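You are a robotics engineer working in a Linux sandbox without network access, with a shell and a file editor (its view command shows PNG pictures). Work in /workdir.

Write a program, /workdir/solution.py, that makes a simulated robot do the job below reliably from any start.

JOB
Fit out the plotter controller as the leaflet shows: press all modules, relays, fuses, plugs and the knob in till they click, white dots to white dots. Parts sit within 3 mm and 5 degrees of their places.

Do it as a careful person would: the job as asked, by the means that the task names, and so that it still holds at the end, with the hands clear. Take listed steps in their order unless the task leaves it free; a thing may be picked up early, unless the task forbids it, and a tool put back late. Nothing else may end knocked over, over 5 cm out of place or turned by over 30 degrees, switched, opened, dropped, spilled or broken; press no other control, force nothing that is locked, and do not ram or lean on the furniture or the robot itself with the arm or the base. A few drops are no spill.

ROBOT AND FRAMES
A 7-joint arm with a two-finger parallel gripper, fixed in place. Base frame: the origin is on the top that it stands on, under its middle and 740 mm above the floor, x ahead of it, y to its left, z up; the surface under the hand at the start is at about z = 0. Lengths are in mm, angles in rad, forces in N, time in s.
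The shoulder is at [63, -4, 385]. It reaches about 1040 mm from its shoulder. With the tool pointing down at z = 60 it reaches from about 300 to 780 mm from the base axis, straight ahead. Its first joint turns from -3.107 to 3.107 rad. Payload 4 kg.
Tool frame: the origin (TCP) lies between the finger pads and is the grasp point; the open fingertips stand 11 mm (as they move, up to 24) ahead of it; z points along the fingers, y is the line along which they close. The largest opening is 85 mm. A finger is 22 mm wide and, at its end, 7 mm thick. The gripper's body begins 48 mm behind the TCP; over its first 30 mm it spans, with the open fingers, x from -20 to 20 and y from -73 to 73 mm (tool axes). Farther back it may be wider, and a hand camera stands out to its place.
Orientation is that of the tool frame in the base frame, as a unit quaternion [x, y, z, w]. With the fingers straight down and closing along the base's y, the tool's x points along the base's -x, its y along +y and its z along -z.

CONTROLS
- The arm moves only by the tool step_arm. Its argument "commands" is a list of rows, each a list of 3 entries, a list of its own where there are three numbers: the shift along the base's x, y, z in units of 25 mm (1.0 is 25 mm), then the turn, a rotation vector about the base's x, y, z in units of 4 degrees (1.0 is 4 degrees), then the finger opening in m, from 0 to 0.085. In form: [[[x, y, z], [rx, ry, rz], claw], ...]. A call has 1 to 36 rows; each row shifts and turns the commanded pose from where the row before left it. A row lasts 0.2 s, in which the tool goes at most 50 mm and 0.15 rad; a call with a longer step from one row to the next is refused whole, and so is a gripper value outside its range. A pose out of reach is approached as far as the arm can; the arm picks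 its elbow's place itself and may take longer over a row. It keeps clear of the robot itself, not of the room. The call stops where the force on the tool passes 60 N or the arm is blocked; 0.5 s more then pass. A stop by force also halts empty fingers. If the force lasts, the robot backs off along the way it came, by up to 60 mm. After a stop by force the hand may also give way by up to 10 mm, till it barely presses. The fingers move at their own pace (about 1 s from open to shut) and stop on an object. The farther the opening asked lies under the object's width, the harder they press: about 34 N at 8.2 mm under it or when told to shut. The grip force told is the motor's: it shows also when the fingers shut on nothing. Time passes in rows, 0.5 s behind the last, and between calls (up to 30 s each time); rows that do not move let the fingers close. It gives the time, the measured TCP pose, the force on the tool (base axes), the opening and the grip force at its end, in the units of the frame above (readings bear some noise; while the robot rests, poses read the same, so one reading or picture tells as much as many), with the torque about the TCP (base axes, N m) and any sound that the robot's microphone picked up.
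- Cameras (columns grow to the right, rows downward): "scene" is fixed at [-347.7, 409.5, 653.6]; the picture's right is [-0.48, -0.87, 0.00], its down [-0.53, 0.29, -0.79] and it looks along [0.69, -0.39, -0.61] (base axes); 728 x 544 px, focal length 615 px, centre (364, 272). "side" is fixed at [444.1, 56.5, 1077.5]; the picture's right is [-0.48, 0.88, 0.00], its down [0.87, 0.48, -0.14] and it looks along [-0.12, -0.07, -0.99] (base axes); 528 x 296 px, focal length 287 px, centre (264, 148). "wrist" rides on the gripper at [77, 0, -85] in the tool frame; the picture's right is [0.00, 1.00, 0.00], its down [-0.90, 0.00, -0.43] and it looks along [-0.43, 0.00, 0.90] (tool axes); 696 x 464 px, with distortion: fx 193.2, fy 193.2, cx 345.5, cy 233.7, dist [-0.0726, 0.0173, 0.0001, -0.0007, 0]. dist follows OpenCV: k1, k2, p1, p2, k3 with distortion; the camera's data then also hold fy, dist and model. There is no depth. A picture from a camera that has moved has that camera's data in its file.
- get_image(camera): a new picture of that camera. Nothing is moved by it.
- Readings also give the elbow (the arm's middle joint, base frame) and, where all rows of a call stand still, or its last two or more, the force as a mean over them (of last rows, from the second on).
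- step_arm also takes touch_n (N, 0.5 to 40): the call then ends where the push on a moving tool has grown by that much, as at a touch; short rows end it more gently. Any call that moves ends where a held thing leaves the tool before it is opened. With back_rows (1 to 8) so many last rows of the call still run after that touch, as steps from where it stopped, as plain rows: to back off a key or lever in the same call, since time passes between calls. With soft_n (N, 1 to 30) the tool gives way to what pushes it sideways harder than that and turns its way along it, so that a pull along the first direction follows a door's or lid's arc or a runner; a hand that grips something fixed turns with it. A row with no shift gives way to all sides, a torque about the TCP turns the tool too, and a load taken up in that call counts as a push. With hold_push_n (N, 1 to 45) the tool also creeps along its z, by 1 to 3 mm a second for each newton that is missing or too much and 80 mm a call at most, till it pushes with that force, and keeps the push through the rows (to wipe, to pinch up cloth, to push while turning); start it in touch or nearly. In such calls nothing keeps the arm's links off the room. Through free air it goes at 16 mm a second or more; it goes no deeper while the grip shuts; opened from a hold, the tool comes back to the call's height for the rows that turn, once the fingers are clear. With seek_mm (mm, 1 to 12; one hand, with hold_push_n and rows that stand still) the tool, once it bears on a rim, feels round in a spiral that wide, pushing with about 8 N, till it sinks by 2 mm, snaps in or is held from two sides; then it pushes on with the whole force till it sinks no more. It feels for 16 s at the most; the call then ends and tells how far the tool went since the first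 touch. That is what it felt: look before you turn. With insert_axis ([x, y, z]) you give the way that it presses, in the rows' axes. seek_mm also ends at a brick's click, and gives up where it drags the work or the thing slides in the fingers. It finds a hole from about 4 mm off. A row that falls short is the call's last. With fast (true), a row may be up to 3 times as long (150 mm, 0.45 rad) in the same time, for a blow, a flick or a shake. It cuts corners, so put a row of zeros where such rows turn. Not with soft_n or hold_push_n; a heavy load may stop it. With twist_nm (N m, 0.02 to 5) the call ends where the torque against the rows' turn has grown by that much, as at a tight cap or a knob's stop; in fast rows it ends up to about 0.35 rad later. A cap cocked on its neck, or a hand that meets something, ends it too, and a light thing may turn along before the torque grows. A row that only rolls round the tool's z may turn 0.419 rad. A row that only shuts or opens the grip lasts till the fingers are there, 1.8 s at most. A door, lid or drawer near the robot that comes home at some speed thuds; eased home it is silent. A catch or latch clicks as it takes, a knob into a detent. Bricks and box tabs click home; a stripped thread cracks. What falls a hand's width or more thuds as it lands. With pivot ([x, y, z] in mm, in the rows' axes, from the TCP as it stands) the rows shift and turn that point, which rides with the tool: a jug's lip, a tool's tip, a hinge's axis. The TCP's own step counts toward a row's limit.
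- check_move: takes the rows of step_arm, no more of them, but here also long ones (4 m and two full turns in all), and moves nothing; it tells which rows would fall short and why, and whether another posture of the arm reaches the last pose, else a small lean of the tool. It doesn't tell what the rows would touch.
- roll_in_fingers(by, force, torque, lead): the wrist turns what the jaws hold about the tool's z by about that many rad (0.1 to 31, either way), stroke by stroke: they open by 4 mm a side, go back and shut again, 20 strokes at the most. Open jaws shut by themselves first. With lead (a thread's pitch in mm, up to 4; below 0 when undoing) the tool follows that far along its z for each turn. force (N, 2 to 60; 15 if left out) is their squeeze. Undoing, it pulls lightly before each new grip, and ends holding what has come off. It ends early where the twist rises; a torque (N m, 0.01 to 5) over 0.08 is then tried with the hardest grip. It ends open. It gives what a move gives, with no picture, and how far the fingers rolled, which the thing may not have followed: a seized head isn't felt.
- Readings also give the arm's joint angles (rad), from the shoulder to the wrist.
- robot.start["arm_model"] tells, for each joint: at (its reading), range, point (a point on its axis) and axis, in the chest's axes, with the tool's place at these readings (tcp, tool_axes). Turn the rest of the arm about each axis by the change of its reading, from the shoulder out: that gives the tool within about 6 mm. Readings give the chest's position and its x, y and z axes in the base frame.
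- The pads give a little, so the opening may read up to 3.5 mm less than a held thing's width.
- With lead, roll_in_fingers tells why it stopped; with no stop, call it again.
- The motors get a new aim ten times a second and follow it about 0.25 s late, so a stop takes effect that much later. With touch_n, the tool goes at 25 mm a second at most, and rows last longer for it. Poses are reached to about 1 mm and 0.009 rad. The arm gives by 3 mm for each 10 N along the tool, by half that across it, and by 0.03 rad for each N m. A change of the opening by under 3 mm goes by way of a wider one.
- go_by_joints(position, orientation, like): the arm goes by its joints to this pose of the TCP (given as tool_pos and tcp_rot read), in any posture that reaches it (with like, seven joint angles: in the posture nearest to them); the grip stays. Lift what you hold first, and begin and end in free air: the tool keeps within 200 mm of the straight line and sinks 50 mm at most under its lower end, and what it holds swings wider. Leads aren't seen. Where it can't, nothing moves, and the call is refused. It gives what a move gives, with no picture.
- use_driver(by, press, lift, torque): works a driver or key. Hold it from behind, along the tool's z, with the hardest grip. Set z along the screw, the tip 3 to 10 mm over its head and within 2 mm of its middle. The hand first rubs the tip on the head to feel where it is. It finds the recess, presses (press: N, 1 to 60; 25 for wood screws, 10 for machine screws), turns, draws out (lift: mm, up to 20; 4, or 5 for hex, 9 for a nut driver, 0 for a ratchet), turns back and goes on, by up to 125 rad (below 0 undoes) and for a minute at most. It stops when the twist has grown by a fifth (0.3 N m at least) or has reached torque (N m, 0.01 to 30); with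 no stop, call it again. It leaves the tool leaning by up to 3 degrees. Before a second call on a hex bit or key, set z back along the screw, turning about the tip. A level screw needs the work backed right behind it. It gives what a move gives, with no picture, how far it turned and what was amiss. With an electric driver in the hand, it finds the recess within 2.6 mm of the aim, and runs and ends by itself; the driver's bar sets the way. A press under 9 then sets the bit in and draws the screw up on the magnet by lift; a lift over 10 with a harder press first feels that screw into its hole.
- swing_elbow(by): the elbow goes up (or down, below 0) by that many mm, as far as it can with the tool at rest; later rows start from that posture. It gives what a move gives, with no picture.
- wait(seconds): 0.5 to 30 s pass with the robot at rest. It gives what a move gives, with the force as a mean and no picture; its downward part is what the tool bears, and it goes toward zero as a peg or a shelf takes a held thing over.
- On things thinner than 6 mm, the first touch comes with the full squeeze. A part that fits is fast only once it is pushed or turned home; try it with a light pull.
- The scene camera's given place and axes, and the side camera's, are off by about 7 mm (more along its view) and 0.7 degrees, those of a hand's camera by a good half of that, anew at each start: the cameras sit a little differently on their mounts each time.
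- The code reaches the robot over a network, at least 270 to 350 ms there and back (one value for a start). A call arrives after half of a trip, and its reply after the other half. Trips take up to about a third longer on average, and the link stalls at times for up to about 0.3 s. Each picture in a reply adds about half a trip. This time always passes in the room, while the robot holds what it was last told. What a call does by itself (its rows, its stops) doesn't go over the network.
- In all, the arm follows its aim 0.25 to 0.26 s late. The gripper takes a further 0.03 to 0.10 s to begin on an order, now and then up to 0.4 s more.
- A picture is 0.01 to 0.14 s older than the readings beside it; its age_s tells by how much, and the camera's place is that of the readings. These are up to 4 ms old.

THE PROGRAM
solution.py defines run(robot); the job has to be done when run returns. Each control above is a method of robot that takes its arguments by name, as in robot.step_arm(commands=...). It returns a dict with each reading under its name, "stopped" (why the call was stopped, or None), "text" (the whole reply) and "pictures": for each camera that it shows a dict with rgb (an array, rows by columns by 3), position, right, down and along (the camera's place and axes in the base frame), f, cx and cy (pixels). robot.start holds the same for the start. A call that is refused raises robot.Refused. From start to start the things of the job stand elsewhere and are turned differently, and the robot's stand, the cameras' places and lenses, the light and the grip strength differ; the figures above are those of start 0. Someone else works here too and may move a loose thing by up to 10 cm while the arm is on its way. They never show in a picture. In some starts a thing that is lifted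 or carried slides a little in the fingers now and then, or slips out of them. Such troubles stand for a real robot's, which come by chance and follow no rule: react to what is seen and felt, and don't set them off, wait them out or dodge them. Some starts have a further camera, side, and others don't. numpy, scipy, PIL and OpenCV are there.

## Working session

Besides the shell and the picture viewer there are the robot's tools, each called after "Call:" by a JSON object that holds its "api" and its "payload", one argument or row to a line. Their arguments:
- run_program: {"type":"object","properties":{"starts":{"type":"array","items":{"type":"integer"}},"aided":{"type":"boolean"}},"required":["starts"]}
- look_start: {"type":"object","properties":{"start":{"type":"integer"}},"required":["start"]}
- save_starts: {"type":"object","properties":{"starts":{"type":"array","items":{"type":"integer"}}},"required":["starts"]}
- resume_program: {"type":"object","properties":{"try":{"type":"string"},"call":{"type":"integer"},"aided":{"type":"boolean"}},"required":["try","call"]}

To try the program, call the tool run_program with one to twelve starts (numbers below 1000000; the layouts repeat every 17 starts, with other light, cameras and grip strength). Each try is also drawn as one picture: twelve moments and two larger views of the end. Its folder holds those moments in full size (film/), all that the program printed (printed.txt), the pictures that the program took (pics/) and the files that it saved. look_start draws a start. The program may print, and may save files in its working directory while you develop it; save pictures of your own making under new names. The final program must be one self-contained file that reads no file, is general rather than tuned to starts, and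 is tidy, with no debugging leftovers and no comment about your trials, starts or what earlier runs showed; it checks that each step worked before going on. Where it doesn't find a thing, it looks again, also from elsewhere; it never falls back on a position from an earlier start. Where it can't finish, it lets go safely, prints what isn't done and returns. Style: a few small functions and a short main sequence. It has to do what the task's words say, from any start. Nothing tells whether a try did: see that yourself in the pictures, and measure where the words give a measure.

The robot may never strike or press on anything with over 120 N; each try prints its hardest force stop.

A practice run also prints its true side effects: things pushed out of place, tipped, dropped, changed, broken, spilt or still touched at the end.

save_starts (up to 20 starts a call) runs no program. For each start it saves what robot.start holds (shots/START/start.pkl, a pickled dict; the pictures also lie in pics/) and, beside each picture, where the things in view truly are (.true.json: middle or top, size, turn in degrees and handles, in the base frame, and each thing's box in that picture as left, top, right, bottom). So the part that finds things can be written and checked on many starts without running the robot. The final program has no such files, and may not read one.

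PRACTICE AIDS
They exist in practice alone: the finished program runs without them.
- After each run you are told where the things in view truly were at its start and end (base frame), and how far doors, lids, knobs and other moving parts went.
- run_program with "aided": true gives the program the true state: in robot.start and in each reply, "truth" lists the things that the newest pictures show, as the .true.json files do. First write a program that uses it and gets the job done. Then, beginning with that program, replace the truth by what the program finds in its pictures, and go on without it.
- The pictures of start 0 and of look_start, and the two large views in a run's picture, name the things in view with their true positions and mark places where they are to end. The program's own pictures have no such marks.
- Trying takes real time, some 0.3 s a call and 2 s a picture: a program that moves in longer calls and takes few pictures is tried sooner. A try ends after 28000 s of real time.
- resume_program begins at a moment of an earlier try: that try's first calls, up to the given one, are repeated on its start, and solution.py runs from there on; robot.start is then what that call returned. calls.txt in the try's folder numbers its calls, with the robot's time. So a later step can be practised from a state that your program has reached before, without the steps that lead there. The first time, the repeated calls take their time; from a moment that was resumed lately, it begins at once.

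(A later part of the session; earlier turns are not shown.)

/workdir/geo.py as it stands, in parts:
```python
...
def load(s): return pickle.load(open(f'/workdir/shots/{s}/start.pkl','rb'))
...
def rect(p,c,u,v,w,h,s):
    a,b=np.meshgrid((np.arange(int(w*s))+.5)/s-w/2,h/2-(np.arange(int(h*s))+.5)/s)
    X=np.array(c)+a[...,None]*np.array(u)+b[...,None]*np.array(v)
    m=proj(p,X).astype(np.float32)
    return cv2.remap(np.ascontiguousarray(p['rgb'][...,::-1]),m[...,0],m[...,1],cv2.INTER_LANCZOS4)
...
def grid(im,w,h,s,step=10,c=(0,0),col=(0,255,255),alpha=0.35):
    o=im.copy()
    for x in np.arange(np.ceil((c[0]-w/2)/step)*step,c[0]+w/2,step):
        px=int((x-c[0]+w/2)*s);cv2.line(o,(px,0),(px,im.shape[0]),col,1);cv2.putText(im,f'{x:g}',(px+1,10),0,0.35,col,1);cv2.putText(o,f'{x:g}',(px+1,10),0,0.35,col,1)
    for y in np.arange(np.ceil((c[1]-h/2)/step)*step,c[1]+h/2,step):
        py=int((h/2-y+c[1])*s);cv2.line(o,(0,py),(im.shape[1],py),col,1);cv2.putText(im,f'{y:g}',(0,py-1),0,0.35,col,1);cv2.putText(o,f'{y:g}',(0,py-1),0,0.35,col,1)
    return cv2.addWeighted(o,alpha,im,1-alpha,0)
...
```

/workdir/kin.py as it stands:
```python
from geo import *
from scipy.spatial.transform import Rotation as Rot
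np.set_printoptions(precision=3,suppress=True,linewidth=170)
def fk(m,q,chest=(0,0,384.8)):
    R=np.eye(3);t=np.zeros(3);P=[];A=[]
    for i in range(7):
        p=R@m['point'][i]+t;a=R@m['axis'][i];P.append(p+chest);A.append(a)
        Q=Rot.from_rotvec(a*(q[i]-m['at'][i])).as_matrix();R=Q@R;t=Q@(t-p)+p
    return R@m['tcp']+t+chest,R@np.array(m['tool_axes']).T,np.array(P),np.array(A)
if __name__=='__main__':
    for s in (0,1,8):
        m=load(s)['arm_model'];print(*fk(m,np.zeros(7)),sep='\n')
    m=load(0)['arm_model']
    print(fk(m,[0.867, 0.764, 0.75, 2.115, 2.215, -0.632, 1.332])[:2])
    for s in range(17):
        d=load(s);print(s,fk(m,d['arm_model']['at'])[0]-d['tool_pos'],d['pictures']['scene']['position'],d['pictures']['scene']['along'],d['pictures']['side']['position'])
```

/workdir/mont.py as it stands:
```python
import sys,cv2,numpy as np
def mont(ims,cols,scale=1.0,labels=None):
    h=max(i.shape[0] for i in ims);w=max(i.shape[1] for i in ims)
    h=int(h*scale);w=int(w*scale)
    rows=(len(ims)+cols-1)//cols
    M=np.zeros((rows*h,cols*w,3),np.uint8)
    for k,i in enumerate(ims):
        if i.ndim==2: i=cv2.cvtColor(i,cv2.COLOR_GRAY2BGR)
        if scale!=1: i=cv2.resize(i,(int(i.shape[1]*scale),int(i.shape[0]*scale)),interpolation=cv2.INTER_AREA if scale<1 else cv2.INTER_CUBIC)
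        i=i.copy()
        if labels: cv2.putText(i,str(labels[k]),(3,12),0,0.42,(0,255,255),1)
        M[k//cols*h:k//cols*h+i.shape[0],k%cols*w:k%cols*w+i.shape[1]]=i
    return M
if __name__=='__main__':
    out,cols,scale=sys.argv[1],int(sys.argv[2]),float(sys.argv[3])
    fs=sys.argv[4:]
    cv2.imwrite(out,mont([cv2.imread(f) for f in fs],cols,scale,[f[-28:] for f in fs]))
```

View /workdir/tmp/a.png

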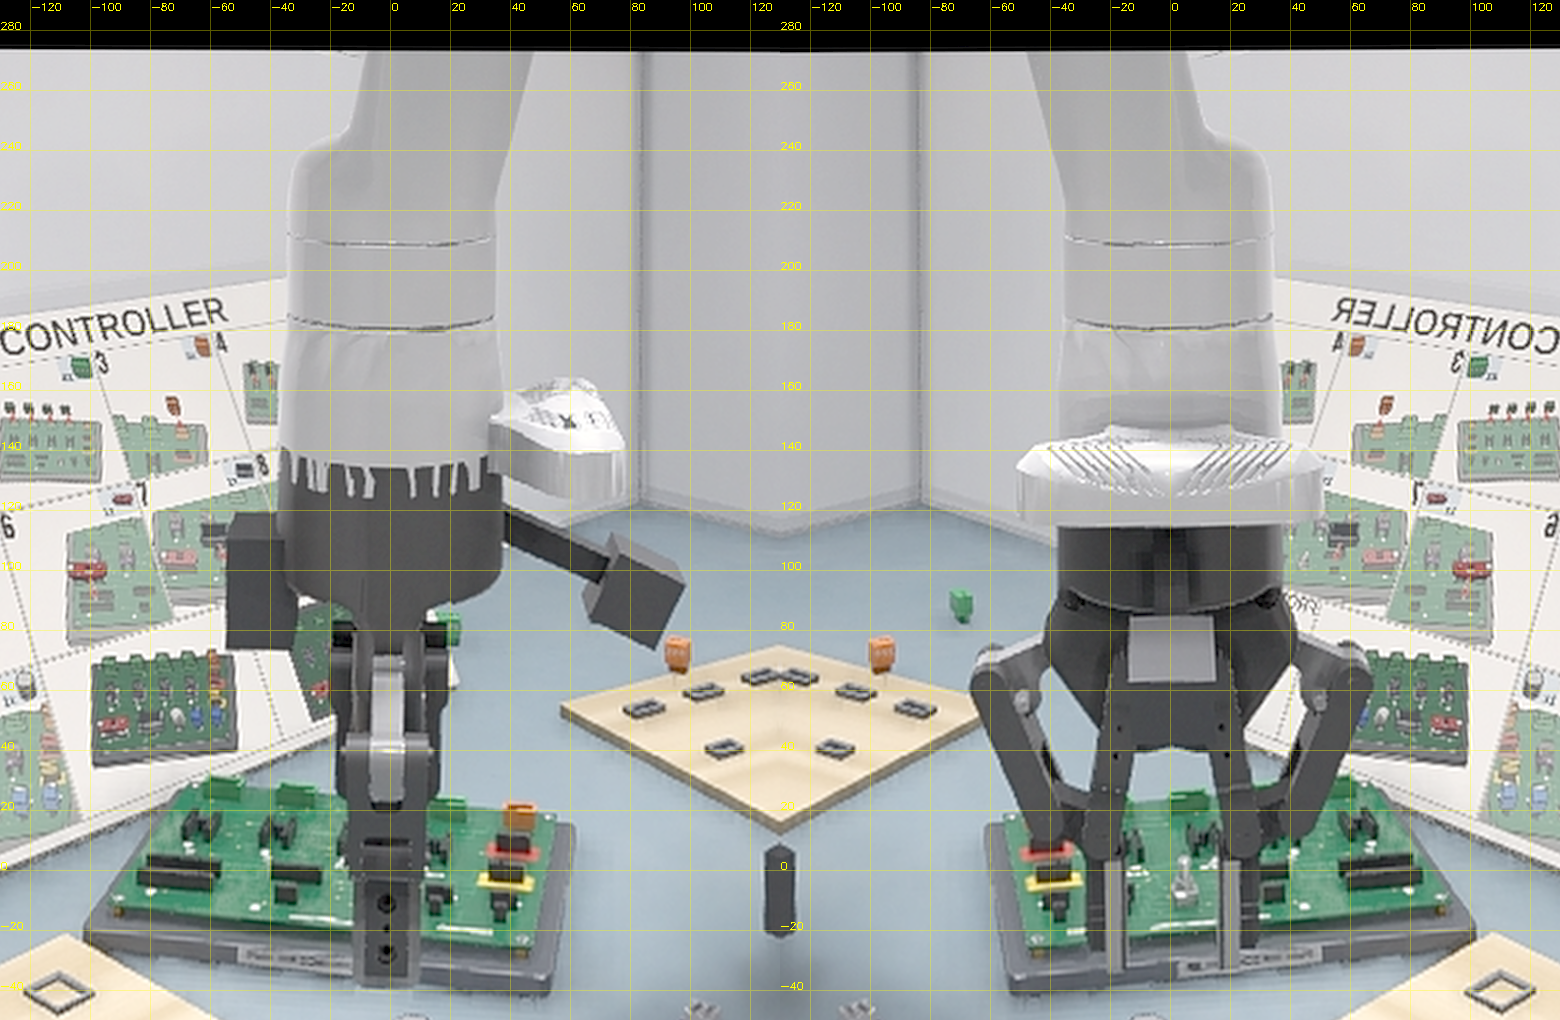

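Call:
{"api": "run_program", "payload": {
  "starts": [0,1,2,3,4,5,6,7,8],
  "aided": true
}}

```text
start 0: the program ran to its end; ended at 14 s after 9 calls; force stops 0; side effects: none; picture: runs/007_start0/film.png
truly, at the start (base frame, mm): controller main board middle [378.0, 95.0, 21.0], turned -45.0 degrees; purple driver module middle [285.0, 339.0, 11.0], turned -96.0 degrees; purple driver module middle [327.0, 254.0, 20.0], turned 57.0 degrees; purple driver module middle [309.0, -55.0, 11.0], turned -1.0 degrees; purple driver module middle [403.0, 233.0, 11.0], turned 6.0 degrees; green motor plug middle [254.0, -12.0, 11.0], turned -122.0 degrees; green motor plug middle [470.0, -83.0, 20.0], turned 125.0 degrees; green motor plug middle [444.0, -25.0, 6.0], turned -118.0 degrees; green motor plug middle [426.0, -147.0, 20.0], turned -123.0 degrees; orange power plug middle [423.0, -203.0, 8.0], turned -145.0 degrees; red blade fuse middle [562.0, -2.0, 13.0], turned 57.0 degrees; yellow blade fuse middle [585.0, -83.0, 12.0], turned 17.0 degrees; blue relay middle [689.0, 39.0, 11.0], turned 132.0 degrees; blue relay middle [684.0, -179.0, 11.0], turned 168.0 degrees; red processor module middle [207.0, 154.0, 18.0], turned 77.0 degrees; grey display module middle [54.0, 307.0, 13.0], turned 3.0 degrees
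truly, at the end (base frame, mm): controller main board middle [378.0, 95.0, 21.0], turned -45.0 degrees; purple driver module middle [285.0, 339.0, 11.0], turned -96.0 degrees; purple driver module middle [327.0, 254.0, 20.0], turned 57.0 degrees; purple driver module middle [309.0, -55.0, 11.0], turned -1.0 degrees; purple driver module middle [403.0, 233.0, 11.0], turned 6.0 degrees; green motor plug middle [254.0, -12.0, 11.0], turned -122.0 degrees; green motor plug middle [470.0, -83.0, 20.0], turned 125.0 degrees; green motor plug middle [444.0, -25.0, 6.0], turned -118.0 degrees; green motor plug middle [426.0, -147.0, 20.0], turned -123.0 degrees; red blade fuse middle [562.0, -2.0, 13.0], turned 57.0 degrees; yellow blade fuse middle [585.0, -83.0, 12.0], turned 17.0 degrees; blue relay middle [689.0, 39.0, 11.0], turned 132.0 degrees; blue relay middle [684.0, -179.0, 11.0], turned 168.0 degrees; red processor module middle [207.0, 154.0, 18.0], turned 77.0 degrees; grey display module middle [54.0, 307.0, 13.0], turned 3.0 degrees; black menu knob middle [131.0, 241.0, 17.0], turned -63.0 degrees
go [450.6 336.7 360. ] err [-0.4 -0.6  0.5] [0. 0. 0.] F [0.2, -0.4, 0.2] T [-0.01, 0.01, 0.01] g 85.2 0.1 None  t 1.4 [0.578, 0.538, -0.225, 1.295, 0.119, 1.321, 2.34]
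go [424.1 108.8 350. ] err [-0.6   0.93  0.  ] [ 0.02 -0.11 -0.08] F [0.5, 0.4, 0.8] T [-0.01, -0.01, 0.0] g 85.2 0.1 None  t 3.7 [0.054, 0.246, -0.295, 1.778, 0.079, 1.127, 3.058]
go [ 394.4 -180.5  350. ] err [1.63 0.94 0.6 ] [0.03 0.11 0.24] F [0.1, 0.1, 0.0] T [0.02, 0.03, 0.03] g 85.2 0.2 None  t 7.3 [-0.735, 0.251, -0.302, 1.77, 0.082, 1.136, 3.058]
go [240.5 334.4 350. ] err [ 0.16 -1.37 -1.1 ] [-0.06  0.1  -0.2 ] F [0.1, 0.2, -0.5] T [-0.01, 0.0, -0.03] g 85.2 0.0 None  t 12.7 [0.213, 0.529, -1.281, 1.763, 0.531, 1.262, 2.585]

start 1: the program ran to its end; ended at 13 s after 9 calls; force stops 0; side effects: none; picture: runs/007_start1/film.png
truly, at the start (base frame, mm): controller main board middle [350.0, -335.0, 21.0], turned 180.0 degrees; purple driver module middle [586.0, -218.0, 20.0], turned 180.0 degrees; purple driver module middle [247.0, -458.0, 11.0], turned -79.0 degrees; purple driver module middle [617.0, -388.0, 20.0], turned -140.0 degrees; purple driver module middle [573.0, -161.0, 11.0], turned 31.0 degrees; green motor plug middle [-106.0, -328.0, 11.0], turned 117.0 degrees; green motor plug middle [80.0, -406.0, 20.0], turned -37.0 degrees; green motor plug middle [202.0, -351.0, 6.0], turned 73.0 degrees; green motor plug middle [77.0, -586.0, 11.0], turned 119.0 degrees; orange power plug middle [508.0, -293.0, 20.0], turned 105.0 degrees; red blade fuse middle [350.0, -169.0, 3.0], turned -44.0 degrees; yellow blade fuse middle [293.0, -231.0, 3.0], turned 34.0 degrees; blue relay middle [-5.0, -270.0, 20.0], turned 113.0 degrees; blue relay middle [245.0, -191.0, 11.0], turned 32.0 degrees; red processor module middle [662.0, -430.0, 18.0], turned -150.0 degrees; grey display module middle [611.0, -262.0, 17.0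], turned 12.0 degrees
truly, at the end (base frame, mm): controller main board middle [350.0, -335.0, 21.0], turned 180.0 degrees; purple driver module middle [586.0, -218.0, 20.0], turned 180.0 degrees; purple driver module middle [247.0, -458.0, 11.0], turned -79.0 degrees; purple driver module middle [617.0, -388.0, 20.0], turned -140.0 degrees; purple driver module middle [573.0, -161.0, 11.0], turned 31.0 degrees; green motor plug middle [-106.0, -328.0, 11.0], turned 117.0 degrees; green motor plug middle [80.0, -406.0, 20.0], turned -37.0 degrees; green motor plug middle [202.0, -351.0, 6.0], turned 73.0 degrees; green motor plug middle [77.0, -586.0, 11.0], turned 119.0 degrees; orange power plug middle [508.0, -293.0, 20.0], turned 105.0 degrees; red blade fuse middle [350.0, -169.0, 3.0], turned -44.0 degrees; yellow blade fuse middle [293.0, -231.0, 3.0], turned 34.0 degrees; blue relay middle [-5.0, -270.0, 20.0], turned 113.0 degrees; blue relay middle [245.0, -191.0, 11.0], turned 32.0 degrees; red processor module middle [662.0, -430.0, 18.0], turned -150.0 degrees; grey display module middle [611.0, -262.0, 17.0], turned 12.0 degrees
go [ 518.8 -161.5  360. ] err [-2.2  1.1  0.6] [ 0.   -0.11  0.  ] F [0.4, -0.2, -0.9] T [-0.01, -0.01, -0.01] g 85.0 0.2 None  t 1.3 [0.113, 0.51, 0.733, 1.442, -0.344, 1.318, -2.499]
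go [ 308.7 -287.3  350. ] err [0.79 0.5  1.6 ] [ 0.11 -0.3   0.09] F [0.6, 0.0, -0.2] T [-0.02, 0.02, 0.01] g 85.0 0.0 None  t 3.7 [-0.063, 0.33, 1.054, 1.806, -0.314, 1.185, -2.782]
go [  32.7 -379.   350. ] err [ 3.89  0.92 -4.  ] [ 0.41  0.07 -0.02] F [1.4, -0.8, -0.4] T [0.03, 0.03, 0.0] g 85.0 0.0 None  t 6.7 [-0.745, 0.41, 1.236, 1.817, -0.41, 1.218, -2.681]
go [439.  -27.3 350. ] err [-3.12 -1.41  0.7 ] [-0.24 -0.22 -0.01] F [-0.1, -0.6, -0.5] T [0.03, 0.0, 0.02] g 85.0 0.1 None  t 11.9 [0.927, 0.646, 1.625, 1.824, -0.656, 1.396, -2.37]

start 2: the program ran to its end; ended at 12 s after 9 calls; force stops 0; side effects: none; picture: runs/007_start2/film.png
truly, at the start (base frame, mm): controller main board middle [335.0, 400.0, 21.0], turned -90.0 degrees; purple driver module middle [414.0, 676.0, 20.0], turned 31.0 degrees; purple driver module middle [158.0, 479.0, 11.0], turned 178.0 degrees; purple driver module middle [222.0, 549.0, 20.0], turned -74.0 degrees; purple driver module middle [171.0, 688.0, 11.0], turned -138.0 degrees; green motor plug middle [147.0, 398.0, 11.0], turned -104.0 degrees; green motor plug middle [216.0, 407.0, 11.0], turned -32.0 degrees; green motor plug middle [498.0, 27.0, 11.0], turned 166.0 degrees; green motor plug middle [330.0, 195.0, 20.0], turned -153.0 degrees; orange power plug middle [268.0, 116.0, 20.0], turned -133.0 degrees; red blade fuse middle [381.0, 264.0, 6.0], turned -153.0 degrees; yellow blade fuse middle [355.0, 76.0, 12.0], turned 178.0 degrees; blue relay middle [159.0, 240.0, 8.0], turned -87.0 degrees; blue relay middle [362.0, 12.0, 11.0], turned -124.0 degrees; red processor module middle [246.0, 716.0, 18.0], turned 116.0 degrees; grey display module middle [181.0, 552.0, 12.0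], turned -98.0 degrees
truly, at the end (base frame, mm): controller main board middle [335.0, 400.0, 21.0], turned -90.0 degrees; purple driver module middle [414.0, 676.0, 20.0], turned 31.0 degrees; purple driver module middle [158.0, 479.0, 11.0], turned 178.0 degrees; purple driver module middle [222.0, 549.0, 20.0], turned -74.0 degrees; purple driver module middle [171.0, 688.0, 11.0], turned -138.0 degrees; green motor plug middle [147.0, 398.0, 11.0], turned -104.0 degrees; green motor plug middle [216.0, 407.0, 11.0], turned -32.0 degrees; green motor plug middle [498.0, 27.0, 11.0], turned 166.0 degrees; green motor plug middle [330.0, 195.0, 20.0], turned -153.0 degrees; orange power plug middle [268.0, 116.0, 20.0], turned -133.0 degrees; red blade fuse middle [381.0, 264.0, 6.0], turned -153.0 degrees; yellow blade fuse middle [355.0, 76.0, 12.0], turned 178.0 degrees; blue relay middle [159.0, 240.0, 8.0], turned -87.0 degrees; blue relay middle [362.0, 12.0, 11.0], turned -124.0 degrees; red processor module middle [246.0, 716.0, 18.0], turned 116.0 degrees; grey display module middle [181.0, 552.0, 12.0], turned -98.0 degrees
go [209.2 409.6 360. ] err [ 0.7 -1.1  0.5] [0.11 0.   0.  ] F [-0.6, 0.3, -0.8] T [-0.01, -0.01, 0.0] g 85.2 0.1 None  t 0.9 [1.127, 0.346, -0.124, 1.588, 0.045, 1.208, 1.883]
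go [275.3 313.1 350. ] err [-0.68  0.66  0.  ] [0.26 0.01 0.05] F [1.1, -0.5, 0.8] T [-0.02, 0.03, 0.03] g 85.2 0.1 None  t 3.1 [0.74, 0.244, -0.283, 1.78, 0.073, 1.124, 3.065]
go [433.6  69.2 350. ] err [ 0.05 -0.09 -0.9 ] [-0.26  0.32 -0.05] F [0.3, -0.3, -0.1] T [-0.01, -0.01, 0.0] g 85.2 0.1 None  t 6.4 [-0.023, 0.25, -0.255, 1.773, 0.072, 1.134, 3.067]
go [ -9.2 373.6 350. ] err [0.69 0.65 0.9 ] [-0.31 -0.19  0.22] F [-1.3, -0.3, -0.4] T [-0.05, -0.03, 0.03] g 85.2 0.1 None  t 11.0 [0.892, 0.55, -1.306, 1.749, 0.552, 1.286, 2.571]

start 3: the program ran to its end; ended at 14 s after 9 calls; force stops 0; side effects: none; picture: runs/007_start3/film.png
truly, at the start (base frame, mm): controller main board middle [450.0, -285.0, 21.0], turned 180.0 degrees; purple driver module middle [822.0, -287.0, 20.0], turned -94.0 degrees; purple driver module middle [703.0, -219.0, 20.0], turned 93.0 degrees; purple driver module middle [773.0, -159.0, 20.0], turned -33.0 degrees; purple driver module middle [327.0, -403.0, 11.0], turned -75.0 degrees; green motor plug middle [203.0, -145.0, 20.0], turned -156.0 degrees; green motor plug middle [93.0, -238.0, 20.0], turned 169.0 degrees; green motor plug middle [338.0, -132.0, 6.0], turned -118.0 degrees; green motor plug middle [222.0, -286.0, 20.0], turned 157.0 degrees; orange power plug middle [361.0, -90.0, 11.0], turned 28.0 degrees; red blade fuse middle [114.0, -170.0, 12.0], turned 163.0 degrees; yellow blade fuse middle [318.0, -27.0, 3.0], turned -155.0 degrees; blue relay middle [106.0, -360.0, 17.0], turned 90.0 degrees; blue relay middle [300.0, -204.0, 20.0], turned 28.0 degrees; red processor module middle [455.0, -165.0, 9.0], turned -28.0 degrees; grey display module middle [626.0, -205.0, 17.0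], turned -123.0 degrees
truly, at the end (base frame, mm): controller main board middle [450.0, -285.0, 21.0], turned 180.0 degrees; purple driver module middle [822.0, -287.0, 20.0], turned -94.0 degrees; purple driver module middle [703.0, -219.0, 20.0], turned 93.0 degrees; purple driver module middle [773.0, -159.0, 20.0], turned -33.0 degrees; purple driver module middle [327.0, -403.0, 11.0], turned -75.0 degrees; green motor plug middle [203.0, -145.0, 20.0], turned -156.0 degrees; green motor plug middle [93.0, -238.0, 20.0], turned 169.0 degrees; green motor plug middle [338.0, -132.0, 6.0], turned -118.0 degrees; green motor plug middle [222.0, -286.0, 20.0], turned 157.0 degrees; orange power plug middle [361.0, -90.0, 11.0], turned 28.0 degrees; red blade fuse middle [114.0, -170.0, 12.0], turned 163.0 degrees; yellow blade fuse middle [318.0, -27.0, 3.0], turned -155.0 degrees; blue relay middle [106.0, -360.0, 17.0], turned 90.0 degrees; blue relay middle [300.0, -204.0, 20.0], turned 28.0 degrees; red processor module middle [455.0, -165.0, 9.0], turned -28.0 degrees; grey display module middle [626.0, -205.0, 17.0], turned -123.0 degrees
go [ 520.9 -155.4  360. ] err [0.4 0.7 1.1] [-0.11 -0.   -0.  ] F [-0.1, -0.4, 0.0] T [-0.02, -0.02, -0.06] g 85.2 0.1 None  t 1.3 [0.147, 0.524, 0.773, 1.433, -0.368, 1.33, -2.496]
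go [ 366.8 -224.2  350. ] err [ 0.39 -1.99  1.  ] [ 0.22 -0.07 -0.2 ] F [-0.3, 0.3, -0.1] T [0.03, -0.01, -0.02] g 85.2 0.1 None  t 3.1 [0.134, 0.328, 1.025, 1.801, -0.305, 1.183, -2.793]
go [ 118.4 -375.5  350. ] err [-1.51  1.58 -2.  ] [-0.09  0.07  0.24] F [0.7, -0.3, -0.3] T [0.04, 0.03, 0.01] g 85.2 0.1 None  t 6.3 [-0.518, 0.398, 1.243, 1.822, -0.401, 1.21, -2.67]
go [435.5  58.4 350. ] err [ 0.32 -1.51  0.5 ] [ 0.01 -0.11  0.22] F [-0.6, -0.6, -0.5] T [0.01, -0.01, -0.01] g 85.2 0.1 None  t 12.4 [1.141, 0.635, 1.6, 1.815, -0.649, 1.391, -2.384]

start 4: the program ran to its end; ended at 16 s after 9 calls; force stops 0; side effects: none; picture: runs/007_start4/film.png
truly, at the start (base frame, mm): controller main board middle [439.0, -115.0, 21.0], turned 99.0 degrees; purple driver module middle [829.0, -445.0, 11.0], turned -151.0 degrees; purple driver module middle [672.0, -96.0, 11.0], turned -126.0 degrees; purple driver module middle [381.0, -322.0, 11.0], turned -91.0 degrees; purple driver module middle [700.0, -204.0, 20.0], turned 97.0 degrees; green motor plug middle [246.0, -244.0, 20.0], turned 69.0 degrees; green motor plug middle [50.0, -272.0, 6.0], turned 118.0 degrees; green motor plug middle [81.0, -408.0, 6.0], turned 17.0 degrees; green motor plug middle [35.0, -207.0, 6.0], turned -93.0 degrees; orange power plug middle [581.0, -255.0, 11.0], turned 56.0 degrees; red blade fuse middle [129.0, -397.0, 3.0], turned 93.0 degrees; yellow blade fuse middle [345.0, -373.0, 3.0], turned 117.0 degrees; blue relay middle [440.0, -371.0, 11.0], turned 13.0 degrees; blue relay middle [207.0, -485.0, 11.0], turned 137.0 degrees; red processor module middle [649.0, -165.0, 18.0], turned 75.0 degrees; grey display module middle [795.0, -183.0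, 17.0], turned 24.0 degrees
truly, at the end (base frame, mm): controller main board middle [439.0, -115.0, 21.0], turned 99.0 degrees; purple driver module middle [829.0, -445.0, 11.0], turned -151.0 degrees; purple driver module middle [672.0, -96.0, 11.0], turned -126.0 degrees; purple driver module middle [381.0, -322.0, 11.0], turned -91.0 degrees; purple driver module middle [700.0, -204.0, 20.0], turned 97.0 degrees; green motor plug middle [246.0, -244.0, 20.0], turned 69.0 degrees; green motor plug middle [50.0, -272.0, 6.0], turned 118.0 degrees; green motor plug middle [81.0, -408.0, 6.0], turned 17.0 degrees; green motor plug middle [35.0, -207.0, 6.0], turned -93.0 degrees; orange power plug middle [581.0, -255.0, 11.0], turned 56.0 degrees; red blade fuse middle [129.0, -397.0, 3.0], turned 93.0 degrees; yellow blade fuse middle [345.0, -373.0, 3.0], turned 117.0 degrees; blue relay middle [440.0, -371.0, 11.0], turned 13.0 degrees; blue relay middle [207.0, -485.0, 11.0], turned 137.0 degrees; red processor module middle [649.0, -165.0, 18.0], turned 75.0 degrees; grey display module middle [795.0, -183.0, 17.0], turned 24.0 degrees
go [ 342.8 -421.8  360. ] err [-1.2  1.3  2.2] [-0.11 -0.11  0.  ] F [-0.5, 0.3, -1.2] T [0.02, 0.01, -0.03] g 85.3 0.1 None  t 1.1 [-0.934, 0.499, 0.084, 1.337, -0.042, 1.306, -2.124]
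go [ 423.6 -110.3  350. ] err [ 1.97  1.14 -1.7 ] [ 0.02  0.11 -0.03] F [-0.1, 0.4, 0.4] T [-0.03, 0.01, 0.02] g 85.3 0.1 None  t 3.9 [-0.059, 0.236, 0.291, 1.791, -0.073, 1.127, -3.061]
go [ 239.1 -335.1  350. ] err [-0.31 -2.96 -1.3 ] [ 0.1  -0.06 -0.13] F [-0.5, 0.3, -0.7] T [0.02, 0.01, 0.0] g 85.3 0.1 None  t 6.9 [-0.562, 0.264, 0.667, 1.798, -0.18, 1.141, -2.936]
go [395.1 179.1 350. ] err [-1.94  0.69  2.4 ] [-0.17  0.19  0.12] F [0.3, 0.7, -0.4] T [-0.08, 0.1, -0.02] g 85.3 0.1 None  t 14.7 [-1.796, -0.503, -1.812, 1.752, -0.503, 1.299, -2.548]

start 5: the program ran to its end; ended at 14 s after 9 calls; force stops 0; side effects: none; picture: runs/007_start5/film.png
truly, at the start (base frame, mm): controller main board middle [391.0, -94.0, 21.0], turned -136.0 degrees; purple driver module middle [324.0, 140.0, 11.0], turned 151.0 degrees; purple driver module middle [613.0, -35.0, 11.0], turned -69.0 degrees; purple driver module middle [480.0, 206.0, 20.0], turned -114.0 degrees; purple driver module middle [397.0, 134.0, 20.0], turned 170.0 degrees; green motor plug middle [212.0, -274.0, 20.0], turned -173.0 degrees; green motor plug middle [54.0, -296.0, 20.0], turned 64.0 degrees; green motor plug middle [267.0, -150.0, 6.0], turned 129.0 degrees; green motor plug middle [234.0, -476.0, 11.0], turned 140.0 degrees; orange power plug middle [220.0, -400.0, 11.0], turned 61.0 degrees; red blade fuse middle [192.0, -305.0, 12.0], turned -118.0 degrees; yellow blade fuse middle [187.0, -93.0, 3.0], turned 41.0 degrees; blue relay middle [78.0, -365.0, 10.0], turned -176.0 degrees; blue relay middle [261.0, -68.0, 11.0], turned -159.0 degrees; red processor module middle [692.0, -73.0, 9.0], turned 68.0 degrees; grey display module middle [658.0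, 143.0, 17.0], turned 35.0 degrees
truly, at the end (base frame, mm): controller main board middle [391.0, -94.0, 21.0], turned -136.0 degrees; purple driver module middle [324.0, 140.0, 11.0], turned 151.0 degrees; purple driver module middle [613.0, -35.0, 11.0], turned -69.0 degrees; purple driver module middle [480.0, 206.0, 20.0], turned -114.0 degrees; purple driver module middle [397.0, 134.0, 20.0], turned 170.0 degrees; green motor plug middle [212.0, -274.0, 20.0], turned -173.0 degrees; green motor plug middle [54.0, -296.0, 20.0], turned 64.0 degrees; green motor plug middle [267.0, -150.0, 6.0], turned 129.0 degrees; green motor plug middle [234.0, -476.0, 11.0], turned 140.0 degrees; orange power plug middle [220.0, -400.0, 11.0], turned 61.0 degrees; red blade fuse middle [192.0, -305.0, 12.0], turned -118.0 degrees; yellow blade fuse middle [187.0, -93.0, 3.0], turned 41.0 degrees; blue relay middle [78.0, -365.0, 10.0], turned -176.0 degrees; blue relay middle [261.0, -68.0, 11.0], turned -159.0 degrees; red processor module middle [692.0, -73.0, 9.0], turned 68.0 degrees; grey display module middle [658.0, 143.0, 17.0], turned 35.0 degrees
go [ 465.3 -288.4  360. ] err [0.1 0.  0.9] [0. 0. 0.] F [0.1, 0.4, 0.8] T [0.0, -0.01, -0.02] g 85.5 0.0 None  t 1.4 [-0.384, 0.494, 0.386, 1.379, -0.187, 1.304, -2.365]
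go [ 425.5 -103.8  350. ] err [-0.25  0.61 -0.7 ] [-0.26 -0.2  -0.13] F [-0.4, 1.0, 1.5] T [-0.04, 0.01, -0.02] g 85.5 0.1 None  t 3.2 [0.054, 0.232, 0.408, 1.801, -0.098, 1.126, -3.033]
go [ 245.1 -331.9  350. ] err [-0.07 -0.82 -0.2 ] [ 0.45 -0.13  0.34] F [-0.4, 0.3, 0.2] T [0.0, 0.02, 0.02] g 85.5 0.1 None  t 6.9 [-0.501, 0.269, 0.726, 1.798, -0.199, 1.154, -2.906]
go [391.9 185.1 350. ] err [ 0.22  1.93 -1.4 ] [-0.25  0.05 -0.18] F [0.7, -0.1, -0.1] T [0.02, 0.06, 0.01] g 85.5 0.1 None  t 13.1 [1.496, 0.679, 1.635, 1.81, -0.682, 1.424, -2.361]

start 6: the program ran to its end; ended at 14 s after 9 calls; force stops 0; side effects: none; picture: runs/007_start6/film.png
truly, at the start (base frame, mm): controller main board middle [350.0, -335.0, 21.0], turned 180.0 degrees; purple driver module middle [612.0, -235.0, 20.0], turned 71.0 degrees; purple driver module middle [710.0, -231.0, 20.0], turned 75.0 degrees; purple driver module middle [542.0, -207.0, 20.0], turned -97.0 degrees; purple driver module middle [589.0, -144.0, 11.0], turned 83.0 degrees; green motor plug middle [-70.0, -296.0, 11.0], turned -120.0 degrees; green motor plug middle [144.0, -219.0, 20.0], turned -133.0 degrees; green motor plug middle [81.0, -264.0, 20.0], turned 113.0 degrees; green motor plug middle [220.0, -279.0, 6.0], turned -92.0 degrees; orange power plug middle [348.0, -152.0, 11.0], turned 174.0 degrees; red blade fuse middle [235.0, -226.0, 3.0], turned -163.0 degrees; yellow blade fuse middle [-5.0, -422.0, 12.0], turned -148.0 degrees; blue relay middle [415.0, -108.0, 11.0], turned -118.0 degrees; blue relay middle [81.0, -498.0, 11.0], turned -117.0 degrees; red processor module middle [586.0, -339.0, 18.0], turned 55.0 degrees; grey display module middle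 [511.0, -307.0, 17.0], turned -10.0 degrees
truly, at the end (base frame, mm): controller main board middle [350.0, -335.0, 21.0], turned 180.0 degrees; purple driver module middle [612.0, -235.0, 20.0], turned 71.0 degrees; purple driver module middle [710.0, -231.0, 20.0], turned 75.0 degrees; purple driver module middle [542.0, -207.0, 20.0], turned -97.0 degrees; purple driver module middle [589.0, -144.0, 11.0], turned 83.0 degrees; green motor plug middle [-70.0, -296.0, 11.0], turned -120.0 degrees; green motor plug middle [144.0, -219.0, 20.0], turned -133.0 degrees; green motor plug middle [81.0, -264.0, 20.0], turned 113.0 degrees; green motor plug middle [220.0, -279.0, 6.0], turned -92.0 degrees; orange power plug middle [348.0, -152.0, 11.0], turned 174.0 degrees; red blade fuse middle [235.0, -226.0, 3.0], turned -163.0 degrees; yellow blade fuse middle [-5.0, -422.0, 12.0], turned -148.0 degrees; blue relay middle [415.0, -108.0, 11.0], turned -118.0 degrees; blue relay middle [81.0, -498.0, 11.0], turned -117.0 degrees; red processor module middle [586.0, -339.0, 18.0], turned 55.0 degrees; grey display module middle [511.0, -307.0, 17.0], turned -10.0 degrees
go [ 509.6 -189.   360. ] err [0.4 1.2 0. ] [-0.11 -0.11  0.  ] F [-0.5, -0.4, 0.4] T [-0.01, -0.02, 0.0] g 84.6 0.0 None  t 1.1 [0.038, 0.515, 0.71, 1.429, -0.339, 1.319, -2.45]
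go [ 308.7 -287.3  350. ] err [ 0.19 -0.3   0.5 ] [ 0.06 -0.15  0.09] F [0.4, 0.1, 0.2] T [0.01, -0.01, -0.01] g 84.6 0.1 None  t 3.4 [-0.082, 0.325, 1.028, 1.808, -0.304, 1.178, -2.791]
go [  32.7 -379.   350. ] err [ 0.19 -1.38 -1.3 ] [ 0.08 -0.08 -0.18] F [-0.3, 0.2, 0.0] T [0.03, 0.02, 0.02] g 84.6 0.1 None  t 6.6 [-0.763, 0.403, 1.225, 1.808, -0.407, 1.22, -2.681]
go [439.  -27.3 350. ] err [-1.42  1.09 -0.4 ] [-0.23  0.12  0.11] F [-0.3, 0.2, -0.4] T [0.0, -0.02, -0.05] g 84.6 0.1 None  t 12.7 [0.927, 0.646, 1.611, 1.819, -0.651, 1.395, -2.386]

start 7: the program ran to its end; ended at 12 s after 9 calls; force stops 0; side effects: none; picture: runs/007_start7/film.png
truly, at the start (base frame, mm): controller main board middle [370.0, 200.0, 21.0], turned -94.0 degrees; purple driver module middle [228.0, 575.0, 20.0], turned 148.0 degrees; purple driver module middle [333.0, 534.0, 20.0], turned 6.0 degrees; purple driver module middle [178.0, 303.0, 11.0], turned -42.0 degrees; purple driver module middle [155.0, 215.0, 11.0], turned 102.0 degrees; green motor plug middle [572.0, -85.0, 11.0], turned -148.0 degrees; green motor plug middle [524.0, -203.0, 11.0], turned -71.0 degrees; green motor plug middle [346.0, -139.0, 20.0], turned -25.0 degrees; green motor plug middle [261.0, -57.0, 20.0], turned 145.0 degrees; orange power plug middle [423.0, -51.0, 20.0], turned -150.0 degrees; red blade fuse middle [230.0, -129.0, 12.0], turned 73.0 degrees; yellow blade fuse middle [357.0, -230.0, 3.0], turned 26.0 degrees; blue relay middle [270.0, -251.0, 11.0], turned -150.0 degrees; blue relay middle [345.0, -91.0, 20.0], turned 157.0 degrees; red processor module middle [169.0, 359.0, 14.0], turned -167.0 degrees; grey display module middle [418.0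, 509.0, 17.0], turned -27.0 degrees
truly, at the end (base frame, mm): controller main board middle [370.0, 200.0, 21.0], turned -94.0 degrees; purple driver module middle [228.0, 575.0, 20.0], turned 148.0 degrees; purple driver module middle [333.0, 534.0, 20.0], turned 6.0 degrees; purple driver module middle [178.0, 303.0, 11.0], turned -42.0 degrees; purple driver module middle [155.0, 215.0, 11.0], turned 102.0 degrees; green motor plug middle [524.0, -203.0, 11.0], turned -71.0 degrees; green motor plug middle [346.0, -139.0, 20.0], turned -25.0 degrees; green motor plug middle [261.0, -57.0, 20.0], turned 145.0 degrees; orange power plug middle [423.0, -51.0, 20.0], turned -150.0 degrees; red blade fuse middle [230.0, -129.0, 12.0], turned 73.0 degrees; yellow blade fuse middle [357.0, -230.0, 3.0], turned 26.0 degrees; blue relay middle [270.0, -251.0, 11.0], turned -150.0 degrees; blue relay middle [345.0, -91.0, 20.0], turned 157.0 degrees; red processor module middle [169.0, 359.0, 14.0], turned -167.0 degrees; grey display module middle [418.0, 509.0, 17.0], turned -27.0 degrees; black menu knob middle [242.0, 306.0, 8.0], turned -56.0 degrees
go [448.4 128.9 360. ] err [-0.7  0.5 -0.5] [ 0.11 -0.11  0.  ] F [-0.6, 0.0, -0.2] T [0.02, 0.04, -0.02] g 85.1 0.0 None  t 1.4 [-0.251, 0.387, -0.796, 1.66, 0.293, 1.215, 2.532]
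go [379.3 206.  350. ] err [0.09 0.19 0.4 ] [-0.19 -0.17  0.05] F [-0.3, 0.7, -0.5] T [-0.03, 0.0, -0.02] g 85.1 0.0 None  t 3.2 [-0.147, 0.38, -0.974, 1.759, 0.342, 1.182, 2.789]
go [431.5 -80.1 350. ] err [-0.36 -1.18  1.  ] [ 0.37  0.19 -0.12] F [-0.8, 0.4, 1.0] T [-0.03, -0.03, 0.0] g 85.1 0.1 None  t 6.1 [-0.778, 0.311, -0.719, 1.759, 0.216, 1.157, 2.922]
go [140.1 371.5 350. ] err [ 0.08 -1.56 -1.2 ] [-0.02 -0.16  0.08] F [-0.1, 0.3, 0.2] T [0.02, -0.07, 0.01] g 85.1 0.1 None  t 11.1 [0.489, 0.543, -1.307, 1.765, 0.552, 1.271, 2.567]

start 8: the program ran to its end; ended at 14 s after 9 calls; force stops 0; side effects: none; picture: runs/007_start8/film.png
truly, at the start (base frame, mm): controller main board middle [295.0, 333.0, 21.0], turned -1.0 degrees; purple driver module middle [39.0, 319.0, 20.0], turned 166.0 degrees; purple driver module middle [13.0, 476.0, 8.0], turned 5.0 degrees; purple driver module middle [53.0, 419.0, 20.0], turned 12.0 degrees; purple driver module middle [-90.0, 273.0, 11.0], turned -162.0 degrees; green motor plug middle [456.0, 233.0, 20.0], turned -35.0 degrees; green motor plug middle [641.0, 316.0, 20.0], turned 171.0 degrees; green motor plug middle [667.0, 468.0, 11.0], turned -64.0 degrees; green motor plug middle [739.0, 284.0, 11.0], turned 110.0 degrees; orange power plug middle [573.0, 240.0, 20.0], turned -80.0 degrees; red blade fuse middle [614.0, 213.0, 12.0], turned -164.0 degrees; yellow blade fuse middle [414.0, 129.0, 3.0], turned 146.0 degrees; blue relay middle [519.0, 319.0, 20.0], turned -47.0 degrees; blue relay middle [444.0, 185.0, 11.0], turned 67.0 degrees; red processor module middle [201.0, 444.0, 9.0], turned 3.0 degrees; grey display module middle [308.0, 185.0, 8.0], turned -116.0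 degrees
truly, at the end (base frame, mm): controller main board middle [295.0, 333.0, 21.0], turned -1.0 degrees; purple driver module middle [39.0, 319.0, 20.0], turned 166.0 degrees; purple driver module middle [13.0, 476.0, 8.0], turned 5.0 degrees; purple driver module middle [53.0, 419.0, 20.0], turned 12.0 degrees; purple driver module middle [-90.0, 273.0, 11.0], turned -162.0 degrees; green motor plug middle [456.0, 233.0, 20.0], turned -35.0 degrees; green motor plug middle [641.0, 316.0, 20.0], turned 171.0 degrees; green motor plug middle [667.0, 468.0, 11.0], turned -64.0 degrees; green motor plug middle [739.0, 284.0, 11.0], turned 110.0 degrees; orange power plug middle [573.0, 240.0, 20.0], turned -80.0 degrees; red blade fuse middle [614.0, 213.0, 12.0], turned -164.0 degrees; yellow blade fuse middle [414.0, 129.0, 3.0], turned 146.0 degrees; blue relay middle [519.0, 319.0, 20.0], turned -47.0 degrees; blue relay middle [444.0, 185.0, 11.0], turned 67.0 degrees; red processor module middle [201.0, 444.0, 9.0], turned 3.0 degrees; grey display module middle [308.0, 185.0, 8.0], turned -116.0 degrees
go [543.5  -7.3 360. ] err [1.5 1.1 0.1] [ 0.   -0.11 -0.  ] F [-0.7, -0.1, 0.7] T [0.02, 0.01, -0.03] g 85.2 0.0 None  t 1.1 [-0.581, 0.654, -1.025, 1.4, 0.557, 1.388, 2.697]
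go [279.1 310.5 350. ] err [-3.   -0.87  0.9 ] [-0.1  -0.05 -0.02] F [0.3, -0.2, 0.3] T [0.01, 0.04, -0.02] g 85.2 0.0 None  t 4.3 [0.098, 0.522, -1.283, 1.761, 0.527, 1.265, 2.583]
go [434.5  64.6 350. ] err [ 0.43  2.39 -2.7 ] [-0.13  0.22  0.31] F [0.1, -0.1, 0.4] T [0.01, 0.02, -0.01] g 85.2 0.1 None  t 7.9 [-0.644, 0.485, -1.189, 1.759, 0.476, 1.232, 2.644]
go [ -4.6 374.5 350. ] err [ 2.61 -3.57  1.2 ] [ 0.07  0.09 -0.13] F [-0.6, 0.4, 0.3] T [0.04, 0.01, -0.03] g 85.2 0.1 None  t 13.2 [0.857, 0.524, -1.302, 1.768, 0.532, 1.264, 2.585]
```

```bash
cd /workdir; cat >> geo.py <<'E'
import glob
def shots(run,s='*'):
    return [pickle.load(open(f,'rb')) for f in sorted(glob.glob(f'/workdir/runs/{run:03d}_start{s}/shot*.pkl'))]
E
python3 -c "
from kin import *
from mont import mont
for s in range(9):
    T={}
    for r in shots(7,s):
        for t in r['truth']:
            if not any(w in t['name'] for w in ('module','plug','fuse','relay','shirt','main')): T[t['name'],str(t.get('centre'))]={k:v for k,v in t.items() if k!='box'}
    print(s,*T.values())
ims=[]
for s in (0,1,4,5):
    P=[r['pictures']['wrist'] for r in shots(7,s) if 'wrist' in r['pictures']]
    ims.append(grid(rect(P[0],[350,0,0],[1,0,0],[0,1,0],1300,1500,.6),1300,1500,.6,100,(350,0)))
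cv2.imwrite('tmp/a.png',mont(ims[:2],2))
cv2.imwrite('tmp/b.png',mont([list(r['pictures'].values())[0]['rgb'][...,::-1] for r in shots(7,5)],3,0.9))
"
```

```text
0 {'name': 'black menu knob', 'centre': [131.0, 241.0, 17.0], 'size': [18.0, 18.0, 16.0], 'yaw': -63.0, 'tilt': 0, 'foot_top_z': [9.0, 25.0]}
1
2
3
4
5
6
7 {'name': 'black menu knob', 'centre': [242.0, 306.0, 8.0], 'size': [18.0, 18.0, 16.0], 'yaw': -56.0, 'tilt': 0, 'foot_top_z': [0.0, 16.0]}
8
```

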